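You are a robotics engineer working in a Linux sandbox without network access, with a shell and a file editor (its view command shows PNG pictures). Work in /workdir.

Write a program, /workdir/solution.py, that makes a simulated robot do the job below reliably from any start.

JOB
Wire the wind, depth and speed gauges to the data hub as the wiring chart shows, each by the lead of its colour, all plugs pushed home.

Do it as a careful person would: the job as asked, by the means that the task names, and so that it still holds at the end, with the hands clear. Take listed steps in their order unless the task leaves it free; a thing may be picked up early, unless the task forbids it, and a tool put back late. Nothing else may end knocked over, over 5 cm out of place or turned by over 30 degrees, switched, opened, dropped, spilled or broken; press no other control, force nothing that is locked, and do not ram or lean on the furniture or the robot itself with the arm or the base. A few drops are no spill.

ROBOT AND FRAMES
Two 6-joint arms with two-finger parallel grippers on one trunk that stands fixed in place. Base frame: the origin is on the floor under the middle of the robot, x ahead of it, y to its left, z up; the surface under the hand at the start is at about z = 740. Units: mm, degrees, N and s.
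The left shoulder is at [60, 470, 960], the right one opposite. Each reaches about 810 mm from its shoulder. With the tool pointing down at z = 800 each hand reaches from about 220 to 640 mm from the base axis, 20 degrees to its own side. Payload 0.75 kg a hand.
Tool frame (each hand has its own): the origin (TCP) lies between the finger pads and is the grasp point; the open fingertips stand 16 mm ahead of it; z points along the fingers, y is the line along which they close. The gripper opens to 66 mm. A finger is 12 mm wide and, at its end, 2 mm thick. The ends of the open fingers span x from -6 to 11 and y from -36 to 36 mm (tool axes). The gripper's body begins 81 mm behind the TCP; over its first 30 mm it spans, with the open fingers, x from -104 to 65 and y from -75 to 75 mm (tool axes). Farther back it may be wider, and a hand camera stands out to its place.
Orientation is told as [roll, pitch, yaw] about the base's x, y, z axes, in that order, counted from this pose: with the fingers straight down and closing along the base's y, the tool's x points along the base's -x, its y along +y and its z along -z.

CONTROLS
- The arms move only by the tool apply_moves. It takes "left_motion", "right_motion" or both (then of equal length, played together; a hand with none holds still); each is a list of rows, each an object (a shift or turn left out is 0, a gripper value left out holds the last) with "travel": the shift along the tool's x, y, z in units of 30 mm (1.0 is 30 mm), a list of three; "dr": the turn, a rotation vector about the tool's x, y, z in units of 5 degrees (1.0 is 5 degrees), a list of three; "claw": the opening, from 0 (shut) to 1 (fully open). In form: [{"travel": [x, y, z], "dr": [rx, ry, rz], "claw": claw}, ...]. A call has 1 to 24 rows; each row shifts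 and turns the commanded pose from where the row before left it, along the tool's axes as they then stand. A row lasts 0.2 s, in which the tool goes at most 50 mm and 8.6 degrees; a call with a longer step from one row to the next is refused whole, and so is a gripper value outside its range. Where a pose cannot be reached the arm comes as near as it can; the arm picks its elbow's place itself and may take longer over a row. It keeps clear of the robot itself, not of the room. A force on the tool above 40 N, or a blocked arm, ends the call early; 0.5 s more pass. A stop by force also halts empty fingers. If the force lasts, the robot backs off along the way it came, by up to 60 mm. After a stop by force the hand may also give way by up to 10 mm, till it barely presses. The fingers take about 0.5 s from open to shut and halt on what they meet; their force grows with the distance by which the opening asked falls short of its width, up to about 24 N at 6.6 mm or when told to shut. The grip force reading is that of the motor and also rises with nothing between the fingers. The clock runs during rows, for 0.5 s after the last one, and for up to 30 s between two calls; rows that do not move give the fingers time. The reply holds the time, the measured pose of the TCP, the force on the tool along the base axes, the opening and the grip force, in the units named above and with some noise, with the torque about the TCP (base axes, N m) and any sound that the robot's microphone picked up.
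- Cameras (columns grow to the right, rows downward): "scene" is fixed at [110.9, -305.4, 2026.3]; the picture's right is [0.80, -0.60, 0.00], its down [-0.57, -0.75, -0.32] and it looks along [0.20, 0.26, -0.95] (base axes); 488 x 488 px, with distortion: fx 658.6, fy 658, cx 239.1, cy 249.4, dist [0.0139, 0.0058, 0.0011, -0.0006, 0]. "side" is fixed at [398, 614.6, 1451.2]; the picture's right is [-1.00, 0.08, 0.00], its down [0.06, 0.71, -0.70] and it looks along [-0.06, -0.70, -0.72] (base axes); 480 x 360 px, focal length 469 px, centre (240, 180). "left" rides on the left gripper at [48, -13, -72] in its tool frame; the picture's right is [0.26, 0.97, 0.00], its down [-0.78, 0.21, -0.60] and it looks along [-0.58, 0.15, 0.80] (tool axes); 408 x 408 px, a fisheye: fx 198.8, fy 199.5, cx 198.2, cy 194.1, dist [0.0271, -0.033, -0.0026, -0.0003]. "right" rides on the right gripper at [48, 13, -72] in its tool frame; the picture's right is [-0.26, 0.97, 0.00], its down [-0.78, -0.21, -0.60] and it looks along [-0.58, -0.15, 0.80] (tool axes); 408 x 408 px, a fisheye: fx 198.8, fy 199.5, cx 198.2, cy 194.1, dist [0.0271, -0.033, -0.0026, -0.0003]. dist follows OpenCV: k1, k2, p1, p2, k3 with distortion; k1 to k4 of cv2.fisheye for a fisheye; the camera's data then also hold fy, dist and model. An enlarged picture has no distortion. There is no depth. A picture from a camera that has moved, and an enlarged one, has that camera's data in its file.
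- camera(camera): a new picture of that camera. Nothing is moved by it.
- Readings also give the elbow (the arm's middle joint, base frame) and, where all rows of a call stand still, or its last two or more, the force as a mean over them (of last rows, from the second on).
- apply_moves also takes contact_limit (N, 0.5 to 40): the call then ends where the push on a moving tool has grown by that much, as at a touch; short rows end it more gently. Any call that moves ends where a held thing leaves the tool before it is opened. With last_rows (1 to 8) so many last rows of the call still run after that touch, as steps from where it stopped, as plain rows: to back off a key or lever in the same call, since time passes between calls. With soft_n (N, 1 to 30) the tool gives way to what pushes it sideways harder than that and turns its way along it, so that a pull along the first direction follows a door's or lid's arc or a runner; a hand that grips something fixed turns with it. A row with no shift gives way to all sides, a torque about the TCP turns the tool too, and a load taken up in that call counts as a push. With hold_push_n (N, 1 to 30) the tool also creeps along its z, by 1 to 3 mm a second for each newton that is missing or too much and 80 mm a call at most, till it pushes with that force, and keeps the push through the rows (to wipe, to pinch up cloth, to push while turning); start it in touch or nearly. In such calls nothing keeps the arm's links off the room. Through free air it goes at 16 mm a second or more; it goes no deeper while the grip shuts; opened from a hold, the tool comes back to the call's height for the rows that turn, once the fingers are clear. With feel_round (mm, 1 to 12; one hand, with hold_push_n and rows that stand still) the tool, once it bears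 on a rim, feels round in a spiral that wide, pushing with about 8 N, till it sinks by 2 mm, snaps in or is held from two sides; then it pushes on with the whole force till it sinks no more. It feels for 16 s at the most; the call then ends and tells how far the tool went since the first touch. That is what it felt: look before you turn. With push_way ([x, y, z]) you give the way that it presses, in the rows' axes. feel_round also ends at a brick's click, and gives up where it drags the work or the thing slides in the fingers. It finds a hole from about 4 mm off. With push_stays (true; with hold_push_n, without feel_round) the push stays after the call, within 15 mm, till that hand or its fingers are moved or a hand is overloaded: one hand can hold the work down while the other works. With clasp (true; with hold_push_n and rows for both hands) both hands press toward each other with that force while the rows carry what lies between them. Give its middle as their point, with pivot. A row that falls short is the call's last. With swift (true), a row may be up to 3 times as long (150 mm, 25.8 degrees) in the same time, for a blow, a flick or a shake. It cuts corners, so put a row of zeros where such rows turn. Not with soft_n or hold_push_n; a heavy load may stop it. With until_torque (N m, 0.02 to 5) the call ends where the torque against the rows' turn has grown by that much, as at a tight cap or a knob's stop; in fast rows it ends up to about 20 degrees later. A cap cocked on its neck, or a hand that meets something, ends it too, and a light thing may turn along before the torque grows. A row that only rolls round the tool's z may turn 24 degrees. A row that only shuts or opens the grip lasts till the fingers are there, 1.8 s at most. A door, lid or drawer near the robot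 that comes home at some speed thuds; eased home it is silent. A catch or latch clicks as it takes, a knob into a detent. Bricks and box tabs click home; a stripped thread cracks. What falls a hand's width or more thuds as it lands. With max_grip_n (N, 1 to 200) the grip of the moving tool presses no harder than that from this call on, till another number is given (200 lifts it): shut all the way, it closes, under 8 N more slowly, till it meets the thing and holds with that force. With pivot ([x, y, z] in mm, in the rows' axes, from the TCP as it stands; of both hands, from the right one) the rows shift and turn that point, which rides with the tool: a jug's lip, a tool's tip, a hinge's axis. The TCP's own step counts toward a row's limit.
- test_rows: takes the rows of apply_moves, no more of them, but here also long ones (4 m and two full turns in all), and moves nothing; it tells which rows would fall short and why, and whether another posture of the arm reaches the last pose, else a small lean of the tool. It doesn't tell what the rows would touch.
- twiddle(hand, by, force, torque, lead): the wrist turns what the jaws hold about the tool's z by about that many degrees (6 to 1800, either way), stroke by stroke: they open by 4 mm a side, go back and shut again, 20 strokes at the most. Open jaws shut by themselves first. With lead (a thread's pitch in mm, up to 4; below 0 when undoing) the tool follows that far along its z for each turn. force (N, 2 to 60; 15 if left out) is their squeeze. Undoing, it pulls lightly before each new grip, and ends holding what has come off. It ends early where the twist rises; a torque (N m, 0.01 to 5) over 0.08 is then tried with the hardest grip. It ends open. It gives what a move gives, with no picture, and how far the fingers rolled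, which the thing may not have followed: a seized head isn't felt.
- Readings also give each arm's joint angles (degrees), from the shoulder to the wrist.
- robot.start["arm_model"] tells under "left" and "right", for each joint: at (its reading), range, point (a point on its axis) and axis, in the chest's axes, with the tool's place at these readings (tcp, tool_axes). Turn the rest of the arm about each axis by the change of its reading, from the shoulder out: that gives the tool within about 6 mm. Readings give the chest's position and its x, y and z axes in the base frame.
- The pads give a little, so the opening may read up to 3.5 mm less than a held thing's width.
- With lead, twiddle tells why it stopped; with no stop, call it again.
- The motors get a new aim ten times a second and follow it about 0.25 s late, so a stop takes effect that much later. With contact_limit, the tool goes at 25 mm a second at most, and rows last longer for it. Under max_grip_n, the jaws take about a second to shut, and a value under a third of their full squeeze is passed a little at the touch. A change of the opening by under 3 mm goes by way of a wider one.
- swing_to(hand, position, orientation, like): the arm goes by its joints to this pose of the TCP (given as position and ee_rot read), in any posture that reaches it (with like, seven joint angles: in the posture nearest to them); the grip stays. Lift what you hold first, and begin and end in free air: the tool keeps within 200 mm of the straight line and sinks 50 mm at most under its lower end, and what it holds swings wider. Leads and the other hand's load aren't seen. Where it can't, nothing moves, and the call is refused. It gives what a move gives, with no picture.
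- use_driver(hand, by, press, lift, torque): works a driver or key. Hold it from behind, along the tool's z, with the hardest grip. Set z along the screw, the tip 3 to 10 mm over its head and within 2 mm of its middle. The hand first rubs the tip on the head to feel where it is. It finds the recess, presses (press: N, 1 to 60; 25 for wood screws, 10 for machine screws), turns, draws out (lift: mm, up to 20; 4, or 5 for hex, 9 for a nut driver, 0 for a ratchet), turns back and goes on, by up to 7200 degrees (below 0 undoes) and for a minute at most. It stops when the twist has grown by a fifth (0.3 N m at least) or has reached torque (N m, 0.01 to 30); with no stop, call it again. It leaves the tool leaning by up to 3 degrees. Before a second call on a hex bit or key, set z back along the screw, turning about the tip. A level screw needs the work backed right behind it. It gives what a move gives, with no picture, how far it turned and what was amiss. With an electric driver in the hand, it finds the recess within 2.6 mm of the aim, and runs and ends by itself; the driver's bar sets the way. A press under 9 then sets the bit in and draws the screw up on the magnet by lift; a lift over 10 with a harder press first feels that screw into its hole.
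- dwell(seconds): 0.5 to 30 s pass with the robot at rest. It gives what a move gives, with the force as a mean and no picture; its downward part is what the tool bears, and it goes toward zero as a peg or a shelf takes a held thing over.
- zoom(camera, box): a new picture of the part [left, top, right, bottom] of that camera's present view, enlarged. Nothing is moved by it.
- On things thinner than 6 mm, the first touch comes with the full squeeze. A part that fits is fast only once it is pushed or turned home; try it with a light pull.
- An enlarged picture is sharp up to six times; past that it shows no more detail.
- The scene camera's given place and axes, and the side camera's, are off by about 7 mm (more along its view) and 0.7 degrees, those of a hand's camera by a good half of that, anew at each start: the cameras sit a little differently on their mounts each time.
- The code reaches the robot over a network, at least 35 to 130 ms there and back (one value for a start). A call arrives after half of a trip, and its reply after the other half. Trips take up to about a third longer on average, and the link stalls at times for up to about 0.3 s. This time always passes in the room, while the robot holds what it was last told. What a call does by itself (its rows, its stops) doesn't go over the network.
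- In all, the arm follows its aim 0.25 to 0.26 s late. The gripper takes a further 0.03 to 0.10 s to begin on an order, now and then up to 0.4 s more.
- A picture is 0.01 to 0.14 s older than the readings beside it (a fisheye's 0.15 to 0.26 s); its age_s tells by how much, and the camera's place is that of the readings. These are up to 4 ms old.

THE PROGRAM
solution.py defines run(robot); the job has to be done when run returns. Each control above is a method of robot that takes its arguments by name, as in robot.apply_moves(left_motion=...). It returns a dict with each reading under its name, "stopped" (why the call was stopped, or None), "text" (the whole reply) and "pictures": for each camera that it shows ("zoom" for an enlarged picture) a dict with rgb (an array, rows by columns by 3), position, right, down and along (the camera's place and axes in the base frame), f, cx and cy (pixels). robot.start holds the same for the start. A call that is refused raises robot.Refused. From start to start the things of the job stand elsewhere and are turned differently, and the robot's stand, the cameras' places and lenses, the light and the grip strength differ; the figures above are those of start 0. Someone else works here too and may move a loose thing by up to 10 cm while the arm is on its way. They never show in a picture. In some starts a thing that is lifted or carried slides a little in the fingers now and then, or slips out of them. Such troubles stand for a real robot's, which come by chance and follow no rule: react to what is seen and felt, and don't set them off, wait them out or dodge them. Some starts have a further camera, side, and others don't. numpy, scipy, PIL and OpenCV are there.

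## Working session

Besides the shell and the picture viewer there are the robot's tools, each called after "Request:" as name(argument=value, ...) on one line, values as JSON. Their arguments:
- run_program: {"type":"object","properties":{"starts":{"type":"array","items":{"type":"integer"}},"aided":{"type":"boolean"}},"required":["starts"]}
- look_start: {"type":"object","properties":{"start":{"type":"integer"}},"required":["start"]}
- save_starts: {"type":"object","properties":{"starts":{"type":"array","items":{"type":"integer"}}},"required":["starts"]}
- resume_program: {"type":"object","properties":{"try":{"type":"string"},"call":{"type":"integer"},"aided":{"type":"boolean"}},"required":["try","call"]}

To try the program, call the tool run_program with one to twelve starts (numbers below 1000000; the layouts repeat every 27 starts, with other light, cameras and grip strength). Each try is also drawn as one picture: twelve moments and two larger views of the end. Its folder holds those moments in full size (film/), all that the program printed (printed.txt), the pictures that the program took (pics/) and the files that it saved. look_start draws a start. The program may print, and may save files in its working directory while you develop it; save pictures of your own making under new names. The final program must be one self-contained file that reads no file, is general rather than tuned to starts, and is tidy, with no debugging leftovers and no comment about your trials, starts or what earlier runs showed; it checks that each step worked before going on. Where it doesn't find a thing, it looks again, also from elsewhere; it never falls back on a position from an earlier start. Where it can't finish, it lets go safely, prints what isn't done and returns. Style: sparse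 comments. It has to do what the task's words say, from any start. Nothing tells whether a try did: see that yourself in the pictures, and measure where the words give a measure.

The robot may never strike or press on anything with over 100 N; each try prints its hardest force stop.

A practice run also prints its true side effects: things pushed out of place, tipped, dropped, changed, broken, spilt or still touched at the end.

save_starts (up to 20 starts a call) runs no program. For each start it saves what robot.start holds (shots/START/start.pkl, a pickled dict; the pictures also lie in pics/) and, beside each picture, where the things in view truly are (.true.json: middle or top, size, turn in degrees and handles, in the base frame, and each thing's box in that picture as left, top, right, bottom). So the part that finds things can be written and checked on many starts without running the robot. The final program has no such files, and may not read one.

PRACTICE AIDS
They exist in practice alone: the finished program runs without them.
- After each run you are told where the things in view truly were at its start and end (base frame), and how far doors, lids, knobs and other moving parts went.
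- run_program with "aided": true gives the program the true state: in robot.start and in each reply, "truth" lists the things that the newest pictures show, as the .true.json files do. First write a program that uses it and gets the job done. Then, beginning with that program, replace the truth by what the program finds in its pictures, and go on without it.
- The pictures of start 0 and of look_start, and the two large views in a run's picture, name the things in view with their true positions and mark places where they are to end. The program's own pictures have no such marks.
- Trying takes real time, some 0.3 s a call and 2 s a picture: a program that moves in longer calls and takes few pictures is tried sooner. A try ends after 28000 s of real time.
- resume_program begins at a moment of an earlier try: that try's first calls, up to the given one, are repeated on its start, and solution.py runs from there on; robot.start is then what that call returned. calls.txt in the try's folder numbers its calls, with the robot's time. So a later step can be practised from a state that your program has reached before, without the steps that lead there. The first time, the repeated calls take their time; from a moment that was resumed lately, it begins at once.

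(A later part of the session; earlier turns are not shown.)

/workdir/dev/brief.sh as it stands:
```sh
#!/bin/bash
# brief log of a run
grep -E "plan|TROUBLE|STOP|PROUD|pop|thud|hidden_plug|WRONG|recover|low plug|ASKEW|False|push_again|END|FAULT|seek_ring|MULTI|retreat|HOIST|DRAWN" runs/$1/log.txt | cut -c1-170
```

Request:
run_program(starts=[1024,1025,1026,1027,1028,1029,1030,1031,1032,1033,1034,1039])

```text
start 1024: the program ran to its end; ended at 420 s after 254 calls; force stops 0; side effects: none; picture: runs/039_start1024/film.png
truly, at the start (base frame, mm): yellow lead middle [300.0, 199.0, 743.0]; yellow plug middle [422.0, 215.0, 748.0], turned -105.0 degrees; yellow plug middle [397.0, 123.0, 748.0], turned -105.0 degrees; red lead middle [324.0, -33.0, 743.0]; red plug middle [398.0, 65.0, 748.0], turned -60.0 degrees; red plug middle [446.0, -19.0, 748.0], turned -60.0 degrees; blue lead middle [290.0, -173.0, 743.0]; blue plug middle [404.0, -126.0, 748.0], turned -91.0 degrees; blue plug middle [403.0, -222.0, 748.0], turned -91.0 degrees; scrap tray middle [320.0, 335.0, 752.0], turned -90.0 degrees; new filter element middle [500.0, 328.0, 776.0], turned -90.0 degrees; red t-shirt middle [365.0, -409.0, 767.0], its own corners (two of the hem, then the upper outer ends) [[393.0, -422.0, 746.0], [404.0, -399.0, 746.0], [354.0, -317.0, 745.0], [458.0, -485.0, 745.0]], the middle of its top edge [351.0, -453.0, 745.0], 25% lying open; washing basket middle [488.0, -398.0, 765.0], turned -90.0 degrees; yellow t-shirt middle [593.0, -392.0, 778.0], its own corners (two of the hem, then the upper outer ends) [[610.0, -370.0, 745.0], [602.0, -421.0, 746.0], [630.0, -474.0, 745.0], [543.0, -344.0, 745.0]], the middle of its top edge [596.0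, -421.0, 811.0], 18% lying open; wiring chart middle [727.0, -46.0, 873.0], turned -90.0 degrees
truly, at the end (base frame, mm): yellow lead middle [405.0, 11.0, 760.0]; yellow plug middle [508.0, 107.0, 782.0], turned -89.0 degrees; yellow plug middle [508.0, -85.0, 782.0], turned -90.0 degrees; red lead middle [403.0, -94.0, 759.0]; red plug middle [507.0, -2.0, 782.0], turned -90.0 degrees; red plug middle [508.0, -185.0, 781.0], turned -90.0 degrees; blue lead middle [399.0, 120.0, 760.0]; blue plug middle [507.0, 190.0, 782.0], turned -90.0 degrees; blue plug middle [508.0, 52.0, 781.0], turned -88.0 degrees; red t-shirt middle [365.0, -409.0, 767.0], its own corners (two of the hem, then the upper outer ends) [[393.0, -422.0, 746.0], [404.0, -399.0, 746.0], [354.0, -317.0, 745.0], [458.0, -485.0, 745.0]], the middle of its top edge [351.0, -453.0, 745.0], 25% lying open; scrap tray middle [320.0, 335.0, 752.0], turned -90.0 degrees; washing basket middle [488.0, -398.0, 765.0], turned -90.0 degrees; new filter element middle [500.0, 328.0, 776.0], turned -90.0 degrees; yellow t-shirt middle [593.0, -392.0, 778.0], its own corners (two of the hem, then the upper outer ends) [[610.0, -370.0, 745.0], [602.0, -421.0, 746.0], [630.0, -474.0, 745.0], [543.0, -344.0, 745.0]], the middle of its top edge [596.0, -421.0, 811.0], 18% lying open; leaflet middle [714.0, 490.0, 873.0], turned -90.0 degrees; drive shaft middle [305.0, 868.0, 802.0], turned -90.0 degrees
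calls 254 troubles 0

start 1025: the program ran to its end; ended at 481 s after 296 calls; force stops 0; side effects: none; picture: runs/039_start1025/film.png
truly, at the start (base frame, mm): yellow lead middle [249.0, 86.0, 743.0]; yellow plug middle [350.0, 156.0, 748.0], turned -78.0 degrees; yellow plug middle [369.0, 62.0, 748.0], turned -78.0 degrees; red lead middle [341.0, 100.0, 749.0]; red plug middle [456.0, 146.0, 748.0], turned -94.0 degrees; red plug middle [450.0, 51.0, 748.0], turned -94.0 degrees; blue lead middle [275.0, -131.0, 743.0]; blue plug middle [382.0, -72.0, 748.0], turned -84.0 degrees; blue plug middle [392.0, -167.0, 748.0], turned -84.0 degrees; new filter element middle [500.0, 378.0, 776.0], turned -90.0 degrees; scrap tray middle [320.0, 385.0, 752.0], turned -90.0 degrees; red t-shirt middle [365.0, -359.0, 767.0], its own corners (two of the hem, then the upper outer ends) [[393.0, -372.0, 746.0], [404.0, -349.0, 746.0], [354.0, -267.0, 745.0], [458.0, -434.0, 745.0]], the middle of its top edge [351.0, -402.0, 745.0], 25% lying open; wiring chart middle [721.0, 66.0, 873.0], turned -89.0 degrees; washing basket middle [488.0, -348.0, 765.0], turned -90.0 degrees; yellow t-shirt middle [593.0, -341.0, 778.0], its own corners (two of the hem, then the upper outer ends) [[610.0, -319.0, 745.0], [602.0, -371.0, 746.0], [630.0, -424.0, 745.0], [543.0, -294.0, 745.0]], the middle of its top edge [596.0, -371.0, 811.0], 18% lying open
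truly, at the end (base frame, mm): yellow lead middle [405.0, 63.0, 768.0]; yellow plug middle [507.0, 158.0, 782.0], turned -90.0 degrees; yellow plug middle [508.0, -35.0, 781.0], turned 90.0 degrees; red lead middle [403.0, -46.0, 764.0]; red plug middle [507.0, 48.0, 782.0], turned -90.0 degrees; red plug middle [508.0, -134.0, 781.0], turned -91.0 degrees; blue lead middle [400.0, 171.0, 762.0]; blue plug middle [508.0, 240.0, 782.0], turned -90.0 degrees; blue plug middle [508.0, 102.0, 782.0], turned -89.0 degrees; tee bolt middle [419.0, 608.0, 807.0], turned -140.0 degrees; clogged filter element middle [305.0, 585.0, 776.0], turned -90.0 degrees; red t-shirt middle [365.0, -359.0, 767.0], its own corners (two of the hem, then the upper outer ends) [[393.0, -372.0, 746.0], [404.0, -349.0, 746.0], [354.0, -267.0, 745.0], [458.0, -434.0, 745.0]], the middle of its top edge [351.0, -402.0, 745.0], 25% lying open; scrap tray middle [320.0, 385.0, 752.0], turned -90.0 degrees; new filter element middle [500.0, 378.0, 776.0], turned -90.0 degrees; washing basket middle [488.0, -348.0, 765.0], turned -90.0 degrees; yellow t-shirt middle [593.0, -341.0, 778.0], its own corners (two of the hem, then the upper outer ends) [[610.0, -319.0, 745.0], [602.0, -371.0, 746.0], [630.0, -424.0, 745.0], [543.0, -294.0, 745.0]], the middle of its top edge [596.0, -371.0, 811.0], 18% lying open
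calls 296 troubles 0

start 1026: the program ran to its end; ended at 459 s after 280 calls; force stops 0; side effects: none; picture: runs/039_start1026/film.png
truly, at the start (base frame, mm): yellow lead middle [297.0, 165.0, 744.0]; yellow plug middle [406.0, 237.0, 748.0], turned -74.0 degrees; yellow plug middle [409.0, 141.0, 748.0], turned -77.0 degrees; red lead middle [295.0, 62.0, 744.0]; red plug middle [407.0, 59.0, 748.0], turned -118.0 degrees; red plug middle [386.0, -33.0, 748.0], turned -118.0 degrees; blue lead middle [332.0, -235.0, 743.0]; blue plug middle [412.0, -157.0, 748.0], turned -58.0 degrees; blue plug middle [462.0, -238.0, 748.0], turned -58.0 degrees; scrap tray middle [320.0, 335.0, 752.0], turned -90.0 degrees; new filter element middle [500.0, 328.0, 776.0], turned -90.0 degrees; red t-shirt middle [365.0, -409.0, 767.0], its own corners (two of the hem, then the upper outer ends) [[393.0, -422.0, 746.0], [404.0, -399.0, 746.0], [354.0, -317.0, 745.0], [458.0, -485.0, 745.0]], the middle of its top edge [351.0, -453.0, 745.0], 25% lying open
truly, at the end (base frame, mm): yellow lead middle [412.0, -4.0, 764.0]; yellow plug middle [508.0, 107.0, 782.0], turned -89.0 degrees; yellow plug middle [507.0, -85.0, 782.0], turned -91.0 degrees; red lead middle [411.0, -104.0, 758.0]; red plug middle [507.0, -3.0, 782.0], turned -89.0 degrees; red plug middle [507.0, -185.0, 781.0], turned -90.0 degrees; blue lead middle [401.0, 139.0, 762.0]; blue plug middle [508.0, 190.0, 782.0], turned -90.0 degrees; blue plug middle [507.0, 52.0, 781.0], turned -90.0 degrees; tee bolt middle [419.0, 557.0, 807.0], turned -140.0 degrees; clogged filter element middle [305.0, 535.0, 776.0], turned -90.0 degrees; red t-shirt middle [367.0, -424.0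, 767.0], its own corners (two of the hem, then the upper outer ends) [[396.0, -437.0, 746.0], [405.0, -413.0, 746.0], [353.0, -332.0, 745.0], [462.0, -497.0, 745.0]], the middle of its top edge [354.0, -468.0, 745.0], 25% lying open; scrap tray middle [320.0, 335.0, 752.0], turned -90.0 degrees; washing basket middle [490.0, -410.0, 765.0], turned -88.0 degrees; new filter element middle [500.0, 328.0, 776.0], turned -90.0 degrees; filter lid middle [520.0, 662.0, 776.0], turned -90.0 degrees
calls 280 troubles 0

start 1027: the program ran to its end; ended at 463 s after 281 calls; force stops 0; side effects: none; picture: runs/039_start1027/film.png
truly, at the start (base frame, mm): yellow lead middle [342.0, 185.0, 743.0]; yellow plug middle [463.0, 201.0, 748.0], turned -106.0 degrees; yellow plug middle [437.0, 109.0, 748.0], turned -106.0 degrees; red lead middle [293.0, -47.0, 743.0]; red plug middle [388.0, 31.0, 748.0], turned -73.0 degrees; red plug middle [415.0, -61.0, 748.0], turned -73.0 degrees; blue lead middle [276.0, -209.0, 743.0]; blue plug middle [353.0, -112.0, 748.0], turned -61.0 degrees; blue plug middle [399.0, -197.0, 748.0], turned -61.0 degrees; new filter element middle [500.0, 328.0, 776.0], turned -90.0 degrees; scrap tray middle [320.0, 335.0, 752.0], turned -90.0 degrees; red t-shirt middle [365.0, -409.0, 767.0], its own corners (two of the hem, then the upper outer ends) [[393.0, -422.0, 746.0], [404.0, -399.0, 746.0], [354.0, -317.0, 745.0], [458.0, -485.0, 745.0]], the middle of its top edge [351.0, -453.0, 745.0], 25% lying open; tee bolt middle [419.0, 557.0, 807.0], turned -140.0 degrees; clogged filter element middle [305.0, 535.0, 776.0], turned -90.0 degrees; wiring chart middle [728.0, 43.0, 873.0], turned -92.0 degrees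; washing basket middle [488.0, -398.0, 765.0], turned -90.0 degrees
truly, at the end (base frame, mm): yellow lead middle [405.0, 12.0, 760.0]; yellow plug middle [508.0, 107.0, 782.0], turned -90.0 degrees; yellow plug middle [508.0, -85.0, 782.0], turned -90.0 degrees; red lead middle [404.0, -92.0, 760.0]; red plug middle [508.0, -2.0, 782.0], turned -90.0 degrees; red plug middle [508.0, -185.0, 782.0], turned -91.0 degrees; blue lead middle [399.0, 121.0, 760.0]; blue plug middle [507.0, 190.0, 782.0], turned -90.0 degrees; blue plug middle [508.0, 52.0, 781.0], turned -89.0 degrees; tee bolt middle [419.0, 557.0, 807.0], turned -140.0 degrees; clogged filter element middle [305.0, 535.0, 776.0], turned -90.0 degrees; red t-shirt middle [365.0, -409.0, 767.0], its own corners (two of the hem, then the upper outer ends) [[393.0, -422.0, 746.0], [404.0, -399.0, 746.0], [354.0, -317.0, 745.0], [458.0, -485.0, 745.0]], the middle of its top edge [351.0, -453.0, 745.0], 25% lying open; scrap tray middle [320.0, 335.0, 752.0], turned -90.0 degrees; washing basket middle [488.0, -398.0, 765.0], turned -90.0 degrees; new filter element middle [500.0, 328.0, 776.0], turned -90.0 degrees; filter lid middle [520.0, 662.0, 776.0], turned -90.0 degrees
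calls 281 troubles 0

start 1028: the program ran to its end; ended at 482 s after 288 calls; force stops 0; side effects: none; picture: runs/039_start1028/film.png
truly, at the start (base frame, mm): yellow lead middle [273.0, 159.0, 743.0]; yellow plug middle [395.0, 171.0, 748.0], turned -107.0 degrees; yellow plug middle [366.0, 80.0, 748.0], turned -107.0 degrees; red lead middle [301.0, 14.0, 743.0]; red plug middle [424.0, 18.0, 748.0], turned -111.0 degrees; red plug middle [389.0, -72.0, 748.0], turned -111.0 degrees; blue lead middle [365.0, -135.0, 743.0]; blue plug middle [479.0, -75.0, 748.0], turned -92.0 degrees; blue plug middle [476.0, -171.0, 748.0], turned -92.0 degrees; red t-shirt middle [365.0, -409.0, 767.0], its own corners (two of the hem, then the upper outer ends) [[393.0, -422.0, 746.0], [404.0, -399.0, 746.0], [354.0, -317.0, 745.0], [458.0, -485.0, 745.0]], the middle of its top edge [351.0, -453.0, 745.0], 25% lying open; scrap tray middle [320.0, 335.0, 752.0], turned -90.0 degrees; washing basket middle [488.0, -398.0, 765.0], turned -90.0 degrees; new filter element middle [500.0, 328.0, 776.0], turned -90.0 degrees; yellow t-shirt middle [593.0, -392.0, 778.0], its own corners (two of the hem, then the upper outer ends) [[610.0, -370.0, 745.0], [602.0, -421.0, 746.0], [630.0, -474.0, 745.0], [543.0, -344.0, 745.0]], the middle of its top edge [596.0, -421.0, 811.0], 18% lying open; wiring chart middle [722.0, -6.0, 873.0], turned -88.0 degrees
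truly, at the end (base frame, mm): yellow lead middle [405.0, 10.0, 759.0]; yellow plug middle [507.0, 107.0, 781.0], turned -89.0 degrees; yellow plug middle [508.0, -85.0, 782.0], turned -90.0 degrees; red lead middle [404.0, -95.0, 758.0]; red plug middle [507.0, -3.0, 780.0], turned -90.0 degrees; red plug middle [508.0, -185.0, 782.0], turned -90.0 degrees; blue lead middle [416.0, 126.0, 763.0]; blue plug middle [508.0, 52.0, 781.0], turned -89.0 degrees; blue plug middle [508.0, 190.0, 782.0], turned -90.0 degrees; tee bolt middle [419.0, 557.0, 807.0], turned -140.0 degrees; clogged filter element middle [305.0, 535.0, 776.0], turned -90.0 degrees; red t-shirt middle [365.0, -409.0, 767.0], its own corners (two of the hem, then the upper outer ends) [[393.0, -422.0, 746.0], [404.0, -399.0, 746.0], [354.0, -317.0, 745.0], [458.0, -485.0, 745.0]], the middle of its top edge [351.0, -453.0, 745.0], 26% lying open; scrap tray middle [320.0, 335.0, 752.0], turned -90.0 degrees; washing basket middle [488.0, -398.0, 765.0], turned -90.0 degrees; new filter element middle [500.0, 328.0, 776.0], turned -90.0 degrees; filter lid middle [520.0, 662.0, 776.0], turned -90.0 degrees
calls 288 troubles 0

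start 1029: the program ran to its end; ended at 419 s after 261 calls; force stops 0; side effects: none; picture: runs/039_start1029/film.png
truly, at the start (base frame, mm): yellow lead middle [311.0, 172.0, 743.0]; yellow plug middle [411.0, 244.0, 748.0], turned -77.0 degrees; yellow plug middle [432.0, 150.0, 748.0], turned -77.0 degrees; red lead middle [339.0, -46.0, 743.0]; red plug middle [442.0, 21.0, 748.0], turned -80.0 degrees; red plug middle [459.0, -73.0, 748.0], turned -80.0 degrees; blue lead middle [326.0, -227.0, 743.0]; blue plug middle [413.0, -144.0, 748.0], turned -66.0 degrees; blue plug middle [452.0, -232.0, 748.0], turned -66.0 degrees; scrap tray middle [320.0, 335.0, 752.0], turned -90.0 degrees; new filter element middle [500.0, 328.0, 776.0], turned -90.0 degrees
truly, at the end (base frame, mm): yellow lead middle [404.0, 12.0, 761.0]; yellow plug middle [508.0, 108.0, 782.0], turned -90.0 degrees; yellow plug middle [508.0, -85.0, 782.0], turned -90.0 degrees; red lead middle [403.0, -93.0, 760.0]; red plug middle [508.0, -2.0, 781.0], turned -91.0 degrees; red plug middle [508.0, -185.0, 782.0], turned -90.0 degrees; blue lead middle [399.0, 128.0, 761.0]; blue plug middle [508.0, 190.0, 782.0], turned -90.0 degrees; blue plug middle [507.0, 52.0, 782.0], turned -89.0 degrees; tee bolt middle [419.0, 557.0, 807.0], turned -140.0 degrees; clogged filter element middle [305.0, 535.0, 776.0], turned -90.0 degrees; red t-shirt middle [365.0, -409.0, 767.0], its own corners (two of the hem, then the upper outer ends) [[393.0, -422.0, 746.0], [404.0, -399.0, 746.0], [354.0, -317.0, 745.0], [458.0, -485.0, 745.0]], the middle of its top edge [351.0, -453.0, 745.0], 25% lying open; scrap tray middle [320.0, 335.0, 752.0], turned -90.0 degrees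; washing basket middle [488.0, -398.0, 765.0], turned -90.0 degrees; new filter element middle [500.0, 328.0, 776.0], turned -90.0 degrees; filter lid middle [520.0, 662.0, 776.0], turned -90.0 degrees
calls 261 troubles 0

start 1030: the program ran to its end; ended at 578 s after 373 calls; force stops 0; side effects: none; picture: runs/039_start1030/film.png
truly, at the start (base frame, mm): yellow lead middle [322.0, 268.0, 743.0]; yellow plug middle [446.0, 279.0, 748.0], turned -109.0 degrees; yellow plug middle [415.0, 188.0, 748.0], turned -109.0 degrees; red lead middle [320.0, 107.0, 743.0]; red plug middle [438.0, 142.0, 748.0], turned -96.0 degrees; red plug middle [427.0, 47.0, 748.0], turned -96.0 degrees; blue lead middle [277.0, -89.0, 743.0]; blue plug middle [388.0, -36.0, 748.0], turned -88.0 degrees; blue plug middle [392.0, -132.0, 748.0], turned -88.0 degrees; scrap tray middle [320.0, 385.0, 752.0], turned -90.0 degrees; new filter element middle [500.0, 378.0, 776.0], turned -90.0 degrees; tee bolt middle [419.0, 607.0, 807.0], turned -140.0 degrees; clogged filter element middle [305.0, 585.0, 776.0], turned -90.0 degrees; red t-shirt middle [365.0, -359.0, 767.0], its own corners (two of the hem, then the upper outer ends) [[393.0, -372.0, 746.0], [404.0, -349.0, 746.0], [354.0, -267.0, 745.0], [458.0, -435.0, 745.0]], the middle of its top edge [351.0, -403.0, 745.0], 25% lying open
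truly, at the end (base frame, mm): yellow lead middle [406.0, 60.0, 758.0]; yellow plug middle [508.0, 158.0, 782.0], turned -90.0 degrees; yellow plug middle [508.0, -35.0, 782.0], turned -90.0 degrees; red lead middle [403.0, -44.0, 760.0]; red plug middle [508.0, 47.0, 782.0], turned -89.0 degrees; red plug middle [508.0, -135.0, 782.0], turned -90.0 degrees; blue lead middle [400.0, 171.0, 760.0]; blue plug middle [508.0, 240.0, 781.0], turned -90.0 degrees; blue plug middle [508.0, 102.0, 782.0], turned -90.0 degrees; tee bolt middle [419.0, 607.0, 807.0], turned -140.0 degrees; clogged filter element middle [305.0, 585.0, 776.0], turned -90.0 degrees; red t-shirt middle [365.0, -359.0, 767.0], its own corners (two of the hem, then the upper outer ends) [[393.0, -372.0, 746.0], [404.0, -349.0, 746.0], [354.0, -267.0, 745.0], [458.0, -435.0, 745.0]], the middle of its top edge [351.0, -403.0, 745.0], 25% lying open; scrap tray middle [320.0, 385.0, 752.0], turned -90.0 degrees; new filter element middle [500.0, 378.0, 776.0], turned -90.0 degrees; washing basket middle [488.0, -348.0, 765.0], turned -90.0 degrees; yellow t-shirt middle [593.0, -342.0, 778.0], its own corners (two of the hem, then the upper outer ends) [[610.0, -320.0, 745.0], [602.0, -371.0, 746.0], [630.0, -424.0, 745.0], [543.0, -294.0, 745.0]], the middle of its top edge [596.0, -371.0, 811.0], 18% lying open
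calls 373 troubles 0

start 1031: the program ran to its end; ended at 718 s after 559 calls; force stops 0; side effects: none; picture: runs/039_start1031/film.png
truly, at the start (base frame, mm): yellow lead middle [311.0, 181.0, 743.0]; yellow plug middle [430.0, 210.0, 748.0], turned -99.0 degrees; yellow plug middle [414.0, 115.0, 748.0], turned -99.0 degrees; red lead middle [349.0, -86.0, 743.0]; red plug middle [418.0, 15.0, 748.0], turned -58.0 degrees; red plug middle [470.0, -66.0, 748.0], turned -58.0 degrees; blue lead middle [282.0, -164.0, 744.0]; blue plug middle [380.0, -87.0, 748.0], turned -71.0 degrees; blue plug middle [402.0, -179.0, 748.0], turned -76.0 degrees; scrap tray middle [320.0, 335.0, 752.0], turned -90.0 degrees; red t-shirt middle [365.0, -409.0, 767.0], its own corners (two of the hem, then the upper outer ends) [[393.0, -422.0, 746.0], [404.0, -399.0, 746.0], [354.0, -317.0, 745.0], [458.0, -485.0, 745.0]], the middle of its top edge [351.0, -453.0, 745.0], 25% lying open; new filter element middle [500.0, 328.0, 776.0], turned -90.0 degrees; washing basket middle [488.0, -398.0, 765.0], turned -90.0 degrees; yellow t-shirt middle [593.0, -392.0, 778.0], its own corners (two of the hem, then the upper outer ends) [[610.0, -370.0, 745.0], [602.0, -421.0, 746.0], [630.0, -474.0, 745.0], [543.0, -344.0, 745.0]], the middle of its top edge [596.0, -421.0, 811.0], 18% lying open; wiring chart middle [717.0, -10.0, 873.0], turned -91.0 degrees
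truly, at the end (base frame, mm): yellow lead middle [405.0, 12.0, 761.0]; yellow plug middle [508.0, 107.0, 782.0], turned -90.0 degrees; yellow plug middle [508.0, -85.0, 782.0], turned -90.0 degrees; red lead middle [403.0, -94.0, 760.0]; red plug middle [508.0, -3.0, 782.0], turned -90.0 degrees; red plug middle [508.0, -185.0, 782.0], turned -90.0 degrees; blue lead middle [399.0, 121.0, 761.0]; blue plug middle [507.0, 190.0, 782.0], turned -89.0 degrees; blue plug middle [508.0, 52.0, 782.0], turned -89.0 degrees; tee bolt middle [419.0, 557.0, 807.0], turned -140.0 degrees; clogged filter element middle [305.0, 535.0, 776.0], turned -90.0 degrees; red t-shirt middle [365.0, -409.0, 767.0], its own corners (two of the hem, then the upper outer ends) [[393.0, -422.0, 746.0], [404.0, -399.0, 746.0], [354.0, -317.0, 745.0], [458.0, -485.0, 745.0]], the middle of its top edge [351.0, -453.0, 745.0], 25% lying open; scrap tray middle [320.0, 335.0, 752.0], turned -90.0 degrees; washing basket middle [488.0, -398.0, 765.0], turned -90.0 degrees; new filter element middle [500.0, 328.0, 776.0], turned -90.0 degrees; yellow t-shirt middle [593.0, -392.0, 778.0], its own corners (two of the hem, then the upper outer ends) [[610.0, -370.0, 745.0], [602.0, -421.0, 746.0], [630.0, -474.0, 745.0], [543.0, -344.0, 745.0]], the middle of its top edge [596.0, -421.0, 811.0], 18% lying open
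calls 559 troubles 1

start 1032: the program ran to its end; ended at 579 s after 372 calls; force stops 0; side effects: none; picture: runs/039_start1032/film.png
truly, at the start (base frame, mm): yellow lead middle [347.0, 316.0, 759.0]; yellow plug middle [466.0, 299.0, 748.0], turned -122.0 degrees; yellow plug middle [415.0, 217.0, 748.0], turned -121.0 degrees; red lead middle [307.0, 154.0, 743.0]; red plug middle [426.0, 125.0, 748.0], turned -127.0 degrees; red plug middle [369.0, 48.0, 748.0], turned -127.0 degrees; blue lead middle [338.0, -131.0, 743.0]; blue plug middle [438.0, -60.0, 748.0], turned -78.0 degrees; blue plug middle [459.0, -153.0, 748.0], turned -78.0 degrees; scrap tray middle [320.0, 385.0, 752.0], turned -90.0 degrees; red t-shirt middle [365.0, -359.0, 767.0], its own corners (two of the hem, then the upper outer ends) [[393.0, -372.0, 746.0], [404.0, -349.0, 746.0], [354.0, -267.0, 745.0], [458.0, -435.0, 745.0]], the middle of its top edge [351.0, -403.0, 745.0], 25% lying open; new filter element middle [500.0, 378.0, 776.0], turned -90.0 degrees
truly, at the end (base frame, mm): yellow lead middle [406.0, 62.0, 760.0]; yellow plug middle [508.0, 157.0, 782.0], turned -90.0 degrees; yellow plug middle [508.0, -35.0, 782.0], turned -90.0 degrees; red lead middle [403.0, -44.0, 761.0]; red plug middle [508.0, 47.0, 782.0], turned -90.0 degrees; red plug middle [507.0, -135.0, 782.0], turned -90.0 degrees; blue lead middle [400.0, 171.0, 760.0]; blue plug middle [508.0, 240.0, 782.0], turned -90.0 degrees; blue plug middle [508.0, 102.0, 781.0], turned -90.0 degrees; tee bolt middle [419.0, 607.0, 807.0], turned -140.0 degrees; clogged filter element middle [305.0, 585.0, 776.0], turned -90.0 degrees; red t-shirt middle [365.0, -359.0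, 767.0], its own corners (two of the hem, then the upper outer ends) [[393.0, -372.0, 746.0], [404.0, -349.0, 746.0], [354.0, -267.0, 745.0], [458.0, -435.0, 745.0]], the middle of its top edge [351.0, -403.0, 745.0], 25% lying open; scrap tray middle [320.0, 385.0, 752.0], turned -90.0 degrees; new filter element middle [500.0, 378.0, 776.0], turned -90.0 degrees; washing basket middle [488.0, -348.0, 765.0], turned -90.0 degrees; yellow t-shirt middle [593.0, -342.0, 778.0], its own corners (two of the hem, then the upper outer ends) [[610.0, -320.0, 745.0], [602.0, -371.0, 746.0], [630.0, -424.0, 745.0], [543.0, -294.0, 745.0]], the middle of its top edge [596.0, -371.0, 811.0], 18% lying open
calls 372 troubles 0

start 1033: the program ran to its end; ended at 476 s after 295 calls; force stops 0; side effects: none; picture: runs/039_start1033/film.png
truly, at the start (base frame, mm): yellow lead middle [321.0, 225.0, 743.0]; yellow plug middle [444.0, 257.0, 748.0], turned -103.0 degrees; yellow plug middle [422.0, 163.0, 748.0], turned -103.0 degrees; red lead middle [304.0, -17.0, 743.0]; red plug middle [397.0, 64.0, 748.0], turned -72.0 degrees; red plug middle [426.0, -27.0, 748.0], turned -72.0 degrees; blue lead middle [279.0, -137.0, 743.0]; blue plug middle [387.0, -77.0, 748.0], turned -84.0 degrees; blue plug middle [397.0, -173.0, 748.0], turned -84.0 degrees; scrap tray middle [320.0, 335.0, 752.0], turned -90.0 degrees; new filter element middle [500.0, 328.0, 776.0], turned -90.0 degrees; red t-shirt middle [365.0, -409.0, 767.0], its own corners (two of the hem, then the upper outer ends) [[393.0, -422.0, 746.0], [404.0, -399.0, 746.0], [354.0, -317.0, 745.0], [458.0, -485.0, 745.0]], the middle of its top edge [351.0, -453.0, 745.0], 25% lying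 open; washing basket middle [488.0, -398.0, 765.0], turned -90.0 degrees; wiring chart middle [723.0, 12.0, 873.0], turned -92.0 degrees
truly, at the end (base frame, mm): yellow lead middle [405.0, 9.0, 761.0]; yellow plug middle [508.0, 107.0, 782.0], turned -90.0 degrees; yellow plug middle [508.0, -85.0, 782.0], turned -90.0 degrees; red lead middle [403.0, -95.0, 760.0]; red plug middle [508.0, -3.0, 782.0], turned -88.0 degrees; red plug middle [508.0, -185.0, 781.0], turned -91.0 degrees; blue lead middle [399.0, 122.0, 761.0]; blue plug middle [508.0, 190.0, 781.0], turned -90.0 degrees; blue plug middle [507.0, 52.0, 782.0], turned -90.0 degrees; tee bolt middle [419.0, 557.0, 807.0], turned -140.0 degrees; clogged filter element middle [305.0, 535.0, 776.0], turned -90.0 degrees; red t-shirt middle [365.0, -409.0, 767.0], its own corners (two of the hem, then the upper outer ends) [[393.0, -422.0, 746.0], [404.0, -399.0, 746.0], [354.0, -317.0, 745.0], [458.0, -485.0, 745.0]], the middle of its top edge [351.0, -453.0, 745.0], 25% lying open; scrap tray middle [320.0, 335.0, 752.0], turned -90.0 degrees; washing basket middle [488.0, -398.0, 765.0], turned -90.0 degrees; new filter element middle [500.0, 328.0, 776.0], turned -90.0 degrees; filter lid middle [520.0, 662.0, 776.0], turned -90.0 degrees
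calls 295 troubles 0

start 1034: the program ran to its end; ended at 497 s after 307 calls; force stops 0; side effects: none; picture: runs/039_start1034/film.png
truly, at the start (base frame, mm): yellow lead middle [347.0, 100.0, 743.0]; yellow plug middle [460.0, 148.0, 748.0], turned -90.0 degrees; yellow plug middle [460.0, 52.0, 748.0], turned -90.0 degrees; red lead middle [294.0, 60.0, 744.0]; red plug middle [411.0, 97.0, 748.0], turned -96.0 degrees; red plug middle [402.0, 1.0, 748.0], turned -95.0 degrees; blue lead middle [269.0, -269.0, 743.0]; blue plug middle [348.0, -174.0, 748.0], turned -63.0 degrees; blue plug middle [392.0, -259.0, 748.0], turned -63.0 degrees; scrap tray middle [320.0, 285.0, 752.0], turned -90.0 degrees; new filter element middle [500.0, 278.0, 776.0], turned -90.0 degrees; red t-shirt middle [365.0, -459.0, 767.0], its own corners (two of the hem, then the upper outer ends) [[393.0, -472.0, 746.0], [404.0, -449.0, 746.0], [354.0, -367.0, 745.0], [458.0, -535.0, 745.0]], the middle of its top edge [351.0, -503.0, 745.0], 25% lying open; washing basket middle [488.0, -448.0, 765.0], turned -90.0 degrees
truly, at the end (base frame, mm): yellow lead middle [404.0, -41.0, 761.0]; yellow plug middle [508.0, 57.0, 782.0], turned -88.0 degrees; yellow plug middle [507.0, -135.0, 782.0], turned -90.0 degrees; red lead middle [403.0, -143.0, 760.0]; red plug middle [508.0, -52.0, 782.0], turned -90.0 degrees; red plug middle [507.0, -235.0, 782.0], turned -90.0 degrees; blue lead middle [399.0, 70.0, 761.0]; blue plug middle [508.0, 140.0, 782.0], turned -89.0 degrees; blue plug middle [508.0, 2.0, 782.0], turned -89.0 degrees; tee bolt middle [419.0, 507.0, 807.0], turned -140.0 degrees; clogged filter element middle [305.0, 485.0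, 776.0], turned -90.0 degrees; red t-shirt middle [365.0, -459.0, 767.0], its own corners (two of the hem, then the upper outer ends) [[393.0, -472.0, 746.0], [404.0, -449.0, 746.0], [354.0, -367.0, 745.0], [458.0, -535.0, 745.0]], the middle of its top edge [351.0, -503.0, 745.0], 25% lying open; washing basket middle [488.0, -448.0, 765.0], turned -90.0 degrees; scrap tray middle [320.0, 285.0, 752.0], turned -90.0 degrees; yellow t-shirt middle [593.0, -442.0, 778.0], its own corners (two of the hem, then the upper outer ends) [[610.0, -420.0, 745.0], [602.0, -471.0, 746.0], [630.0, -524.0, 745.0], [543.0, -394.0, 745.0]], the middle of its top edge [596.0, -471.0, 811.0], 18% lying open; new filter element middle [500.0, 278.0, 776.0], turned -90.0 degrees
calls 307 troubles 1

start 1039: the program ran to its end; ended at 433 s after 259 calls; force stops 0; side effects: none; picture: runs/039_start1039/film.png
truly, at the start (base frame, mm): yellow lead middle [341.0, 165.0, 743.0]; yellow plug middle [407.0, 268.0, 748.0], turned -56.0 degrees; yellow plug middle [461.0, 189.0, 748.0], turned -56.0 degrees; red lead middle [322.0, 49.0, 744.0]; red plug middle [422.0, 117.0, 748.0], turned -77.0 degrees; red plug middle [444.0, 28.0, 748.0], turned -79.0 degrees; blue lead middle [357.0, -2.0, 743.0]; blue plug middle [474.0, -37.0, 748.0], turned -129.0 degrees; blue plug middle [414.0, -111.0, 748.0], turned -126.0 degrees; scrap tray middle [320.0, 385.0, 752.0], turned -90.0 degrees; new filter element middle [500.0, 378.0, 776.0], turned -90.0 degrees; red t-shirt middle [365.0, -359.0, 767.0], its own corners (two of the hem, then the upper outer ends) [[393.0, -372.0, 746.0], [404.0, -349.0, 746.0], [354.0, -267.0, 745.0], [458.0, -434.0, 745.0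]], the middle of its top edge [351.0, -402.0, 745.0], 25% lying open; tee bolt middle [419.0, 608.0, 807.0], turned -140.0 degrees; clogged filter element middle [305.0, 585.0, 776.0], turned -90.0 degrees
truly, at the end (base frame, mm): yellow lead middle [405.0, 59.0, 761.0]; yellow plug middle [508.0, 157.0, 783.0], turned -89.0 degrees; yellow plug middle [507.0, -35.0, 781.0], turned -90.0 degrees; red lead middle [403.0, -44.0, 760.0]; red plug middle [507.0, 48.0, 781.0], turned -90.0 degrees; red plug middle [508.0, -135.0, 782.0], turned -90.0 degrees; blue lead middle [399.0, 170.0, 761.0]; blue plug middle [507.0, 240.0, 782.0], turned -90.0 degrees; blue plug middle [507.0, 102.0, 782.0], turned -89.0 degrees; tee bolt middle [419.0, 608.0, 807.0], turned -140.0 degrees; clogged filter element middle [305.0, 585.0, 776.0], turned -90.0 degrees; red t-shirt middle [365.0, -359.0, 767.0], its own corners (two of the hem, then the upper outer ends) [[393.0, -372.0, 746.0], [404.0, -349.0, 746.0], [354.0, -267.0, 745.0], [458.0, -434.0, 745.0]], the middle of its top edge [351.0, -402.0, 745.0], 25% lying open; scrap tray middle [320.0, 385.0, 752.0], turned -90.0 degrees; new filter element middle [500.0, 378.0, 776.0], turned -90.0 degrees; washing basket middle [488.0, -348.0, 765.0], turned -90.0 degrees; yellow t-shirt middle [593.0, -341.0, 778.0], its own corners (two of the hem, then the upper outer ends) [[610.0, -319.0, 745.0], [602.0, -371.0, 746.0], [630.0, -424.0, 745.0], [543.0, -294.0, 745.0]], the middle of its top edge [596.0, -371.0, 811.0], 18% lying open
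calls 259 troubles 4
```

```bash
cd /workdir; for s in 1026 1031 1034 1039 1025; do echo == $s; bash dev/brief.sh 039_start$s; done; for d in runs/039_*; do echo $d $(grep -c snap $d/log.txt); done
```

```text
== 1026
[ 38   50] plan blue (-112,-210 h29) -> 137.5: right pitch 0 ASIDE RELAY to (-230,-175 h74)
[ 55   84] plan red (-140,-85 h-31) -> -237.5: right pitch 25 roll 0
[ 82  130] plan red (-45,10 h29) -> -55.0: left pitch 25 roll -10
[109  178] plan yellow (-102,58 h82) -> -137.5: left pitch 15 RELAY to (-150,-40 h-1)
[127  214] plan yellow (-124,7 h29) -> -137.5: right pitch 25 roll 0
[132  225]    ASKEW lying 0.66 -> 1.0 moved [ 4.3 -1.3 -4.6] turned [-3.3 -1.7 -0.8]
[140  236]    ASKEW held 0.65 -> 0.9 moved [-0.1 -0.6 -0.1] turned [ 2.1  0.5 -1.8]
[143  239]    ASKEW held 0.58 -> 0.88 moved [-1.  -0.3  0.7] turned [ 1.7  0.1 -1.4]
[154  258] plan yellow (-169,60 h74) -> 55.0: left pitch 25 roll 0
[188  312] plan blue (-62,-291 h22) -> 0.0: right pitch 0 CABLE41 cost 35 open 16 RELAY to (-168,-250 h-22)
[204  339] plan blue (-131,-246 h22) -> 0.0: right pitch 15 RELAY to (-90,-10 h29)
[223  370] plan blue (-181,-13 h52) -> 137.5: left pitch 25 roll 0
[250  412] plan blue (-84,-30 h-8) -> 0.0: left pitch 25 roll 0
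[280  458] END
== 1031
[ 58   68] plan blue (-145,-140 h14) -> 137.5: right pitch 15 ASIDE RELAY to (-230,-25 h59)
[ 96  121] plan blue (-122,-231 h-1) -> 0.0: right pitch 15 ASIDE RELAY to (-190,-265 h-31)
[133  171] plan red (-54,-118 h29) -> -237.5: right pitch 25 roll 0
[179  232] plan red (-106,-37 h37) -> -55.0: right pitch 25 roll 10
[234  306] plan yellow (-109,63 h-8) -> -137.5: left pitch 25 RELAY to (-70,-100 h-31)
[244  324]    STOP stopped in row 9 (left hand): the held thing left the tool; the commanded pose is now the measured one
[244  324] put_down TROUBLE the left hand was stopped: stopped in row 9 (left hand): the held thing left the tool; the commanded pose is now the measured one
[247  327] recover 
[270  349] plan yellow (-110,58 h-8) -> -137.5: left pitch 15 RELAY to (-130,-40 h-16)
[307  396] plan yellow (-130,-41 h-16) -> -137.5: right pitch 25 roll 0
[359  461] plan yellow (-97,130 h52) -> 55.0: left pitch 25 roll 0
[413  532] plan blue (-194,-265 h-31) -> 0.0: right pitch 25 RELAY to (-70,-25 h14)
[452  582] plan blue (-224,8 h59) -> 137.5: left pitch 25 roll 0
[464  602] sight ring 0.56 tip [-35.9   1.3   0.1] apex [-18.2  -0.2  -7.3] pitch 26.8 shift [10.  11.  -3.7] tilt [-2.4  1.9  5.9] MULTI first 0.56 n 15
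[501  644] plan blue (-64,-17 h-8) -> 0.0: left pitch 25 roll 0
[521  673] enter False [0. 0.] [ 0.4 -1.5 -2.3]
[524  677] sight ring 0.58 tip [-34.1   1.9  -2.1] apex [-14.6  -0.4  -5.3] pitch 24.3 shift [ 8.3 10.3 -4.8] tilt [-2.5  2.6  5.2] MULTI first 0.56 n 15
[559  718] END
== 1034
[ 38   50] plan blue (-179,-176 h30) -> 137.5: right pitch 15 ASIDE RELAY to (-230,-25 h45)
[ 55   84] plan blue (-133,-259 h-8) -> 0.0: right pitch 15 ASIDE RELAY to (-210,-265 h-45)
[ 72  115] plan red (-125,-1 h-8) -> -237.5: right pitch 25 roll 0
[ 99  160] plan blue (-186,-89 h7) -> 137.5: right pitch 15 ASIDE CABLE41 cost 35 open 16 RELAY to (-257,-9 h-48)
[115  194] plan red (-121,72 h75) -> -55.0: right pitch 25 roll 0
[128  218] sight ring 0.70 tip [-32.1  -0.2   7. ] apex [-18.9   0.6  -6.9] pitch 24.4 shift [ -2.  -10.1  -3.1] tilt [-0.3  1.2 -2.7] MULTI first 0.69 n 15
[142  239] plan yellow (-65,50 h7) -> -137.5: left pitch 15 RELAY to (-160,-40 h-60)
[161  272] plan yellow (-160,-31 h-53) -> -137.5: right pitch 25 roll 0
[192  318] plan yellow (-65,132 h52) -> 55.0: left pitch 25 roll 0
[204  338] sight ring 0.66 tip [-33.3   1.1   7.1] apex [-20.4   0.5  -7.8] pitch 25.0 shift [-7.4 -6.7 -0.8] tilt [-0.6 -1.2 -1.4] MULTI first 0.66 n 15
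[226  373] plan blue (-253,-185 h-45) -> 0.0: right pitch 25 roll 10
[236  388]    STOP stopped in row 9 (right hand): the held thing left the tool; the commanded pose is now the measured one
[236  388] plug_in TROUBLE the right hand was stopped: stopped in row 9 (right hand): the held thing left the tool; the commanded pose is now the measured one
[239  392] recover 
[242  396] plan blue (-221,-35 h-23) -> 137.5: left pitch 25 roll 0
[270  441] plan blue (-229,-125 h-98) -> 0.0: left pitch 25 roll -10
[307  496] END
== 1039
[ 38   48] plan blue (-50,-139 h-38) -> 137.5: left pitch 25 ASIDE RELAY to (-200,170 h75)
[ 59   88] plan blue (-116,-182 h-60) -> 0.0: left pitch 15 ASIDE RELAY to (-230,-175 h-75)
[ 62  102] locate TROUBLE the blue plug has moved out of reach
[ 62  102] pick TROUBLE the blue plug has moved out of reach
[ 65  106] recover 
[ 69  112] plan blue (-116,-182 h-60) -> 0.0: left pitch 15 ASIDE RELAY to (-230,-175 h-75)
[ 72  126] locate TROUBLE the blue plug has moved out of reach
[ 72  126] pick TROUBLE the blue plug has moved out of reach
[ 75  129] recover 
[ 79  135] plan blue (-116,-182 h-60) -> 0.0: right pitch 15 ASIDE RELAY to (-230,-175 h-75)
[ 96  169] plan red (-136,-35 h22) -> -237.5: right pitch 25 roll 0
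[125  220] plan red (-102,9 h52) -> -55.0: left pitch 25 roll 0
[137  242] sight ring 0.52 tip [-38.6   3.4   1.8] apex [-20.8  -0.5  -6.1] pitch 24.9 shift [-9.7 -7.8 -0.4] tilt [ 3.2 -2.5 -2.2] MULTI first 0.05 n 15
[151  264] plan yellow (-64,86 h37) -> -137.5: left pitch 25 roll -20
[163  284] sight ring 0.48 tip [-39.3   2.9  -7.9] apex [-19.   -0.6  -6.9] pitch 23.7 shift [-12.2  -9.9  -5.5] tilt [ 3.  -2.6 -1.9] MULTI first 0.48 n 15
[178  306] plan yellow (-117,149 h67) -> 55.0: left pitch 25 roll 0
[190  327] sight ring 0.69 tip [-31.8  -0.4  -0.9] apex [-18.9  -0.3  -1.3] pitch 24.7 shift [-9.  -9.1 -1.8] tilt [ 3.1 -2.4 -2.5] MULTI first 0.69 n 15
[206  351] plan blue (-224,-171 h-60) -> 0.0: left pitch 25 roll 0
[219  372] sight ring 0.64 tip [-34.   -0.5   2. ] apex [-20.4  -0.4  -6. ] pitch 25.3 shift [-9.7 -9.  -0.7] tilt [ 3.1 -2.  -2. ] MULTI first 0.64 n 15
[233  394] plan blue (-191,166 h60) -> 137.5: left pitch 25 roll 0
[245  413] sight ring 0.56 tip [-38.6   3.7  -5.8] apex [-18.6  -0.5  -6.3] pitch 24.2 shift [-9.  -9.6 -1.2] tilt [ 3.  -1.2 -3. ] MULTI first 0.56 n 15
[259  433] END
== 1025
[ 38   49] plan blue (-144,-174 h8) -> 137.5: right pitch 15 ASIDE RELAY to (-230,-100 h60)
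[ 55   84] plan yellow (-156,-40 h15) -> -137.5: right pitch 15 ASIDE cost 20 open 22 RELAY to (-220,-235 h-45)
[ 74  120] plan red (-125,-91 h30) -> -237.5: right pitch 25 roll 0
[102  168] plan red (-154,-13 h60) -> -55.0: left pitch 25 roll 0
[135  222] plan yellow (-166,-216 h-82) -> -137.5: left pitch 0 CABLE81 cost 40 open 16 RELAY to (-290,0 h-60)
[152  254] plan yellow (-260,-75 h-82) -> -137.5: right pitch 16 roll 5
[165  276] sight ring 0.62 tip [-40.9  -4.7   0.7] apex [-16.9   0.9  -5. ] pitch 13.5 shift [-14.2   2.3   1.8] tilt [-2.9 -3.8  6. ] MULTI first 0.62 n 15
[179  299] plan yellow (-174,56 h75) -> 55.0: left pitch 25 roll 0
[184  309]    ASKEW lying 0.74 -> 1.0 moved [ 3.7  1.4 -3.7] turned [10.2 -2.2 -0.3]
[192  321]    ASKEW held 0.54 -> 0.88 moved [-0.4 -0.4 -0.2] turned [ 1.3  1.5 -1. ]
[195  323]    ASKEW held 0.52 -> 0.86 moved [-0.7 -0.4  0. ] turned [ 1.1  1.6 -1.1]
[207  344] plan blue (-135,-270 h15) -> 0.0: right pitch 15 RELAY to (-130,-25 h45)
[226  376] plan blue (-234,-58 h60) -> 137.5: left pitch 25 roll 0
[262  429] plan blue (-134,-34 h-45) -> 0.0: left pitch 16 roll 0
[296  480] END
runs/039_start1024 6
runs/039_start1025 6
runs/039_start1026 6
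runs/039_start1027 6
runs/039_start1028 6
runs/039_start1029 6
runs/039_start1030 6
runs/039_start1031 6
runs/039_start1032 6
runs/039_start1033 6
runs/039_start1034 6
runs/039_start1039 6
```

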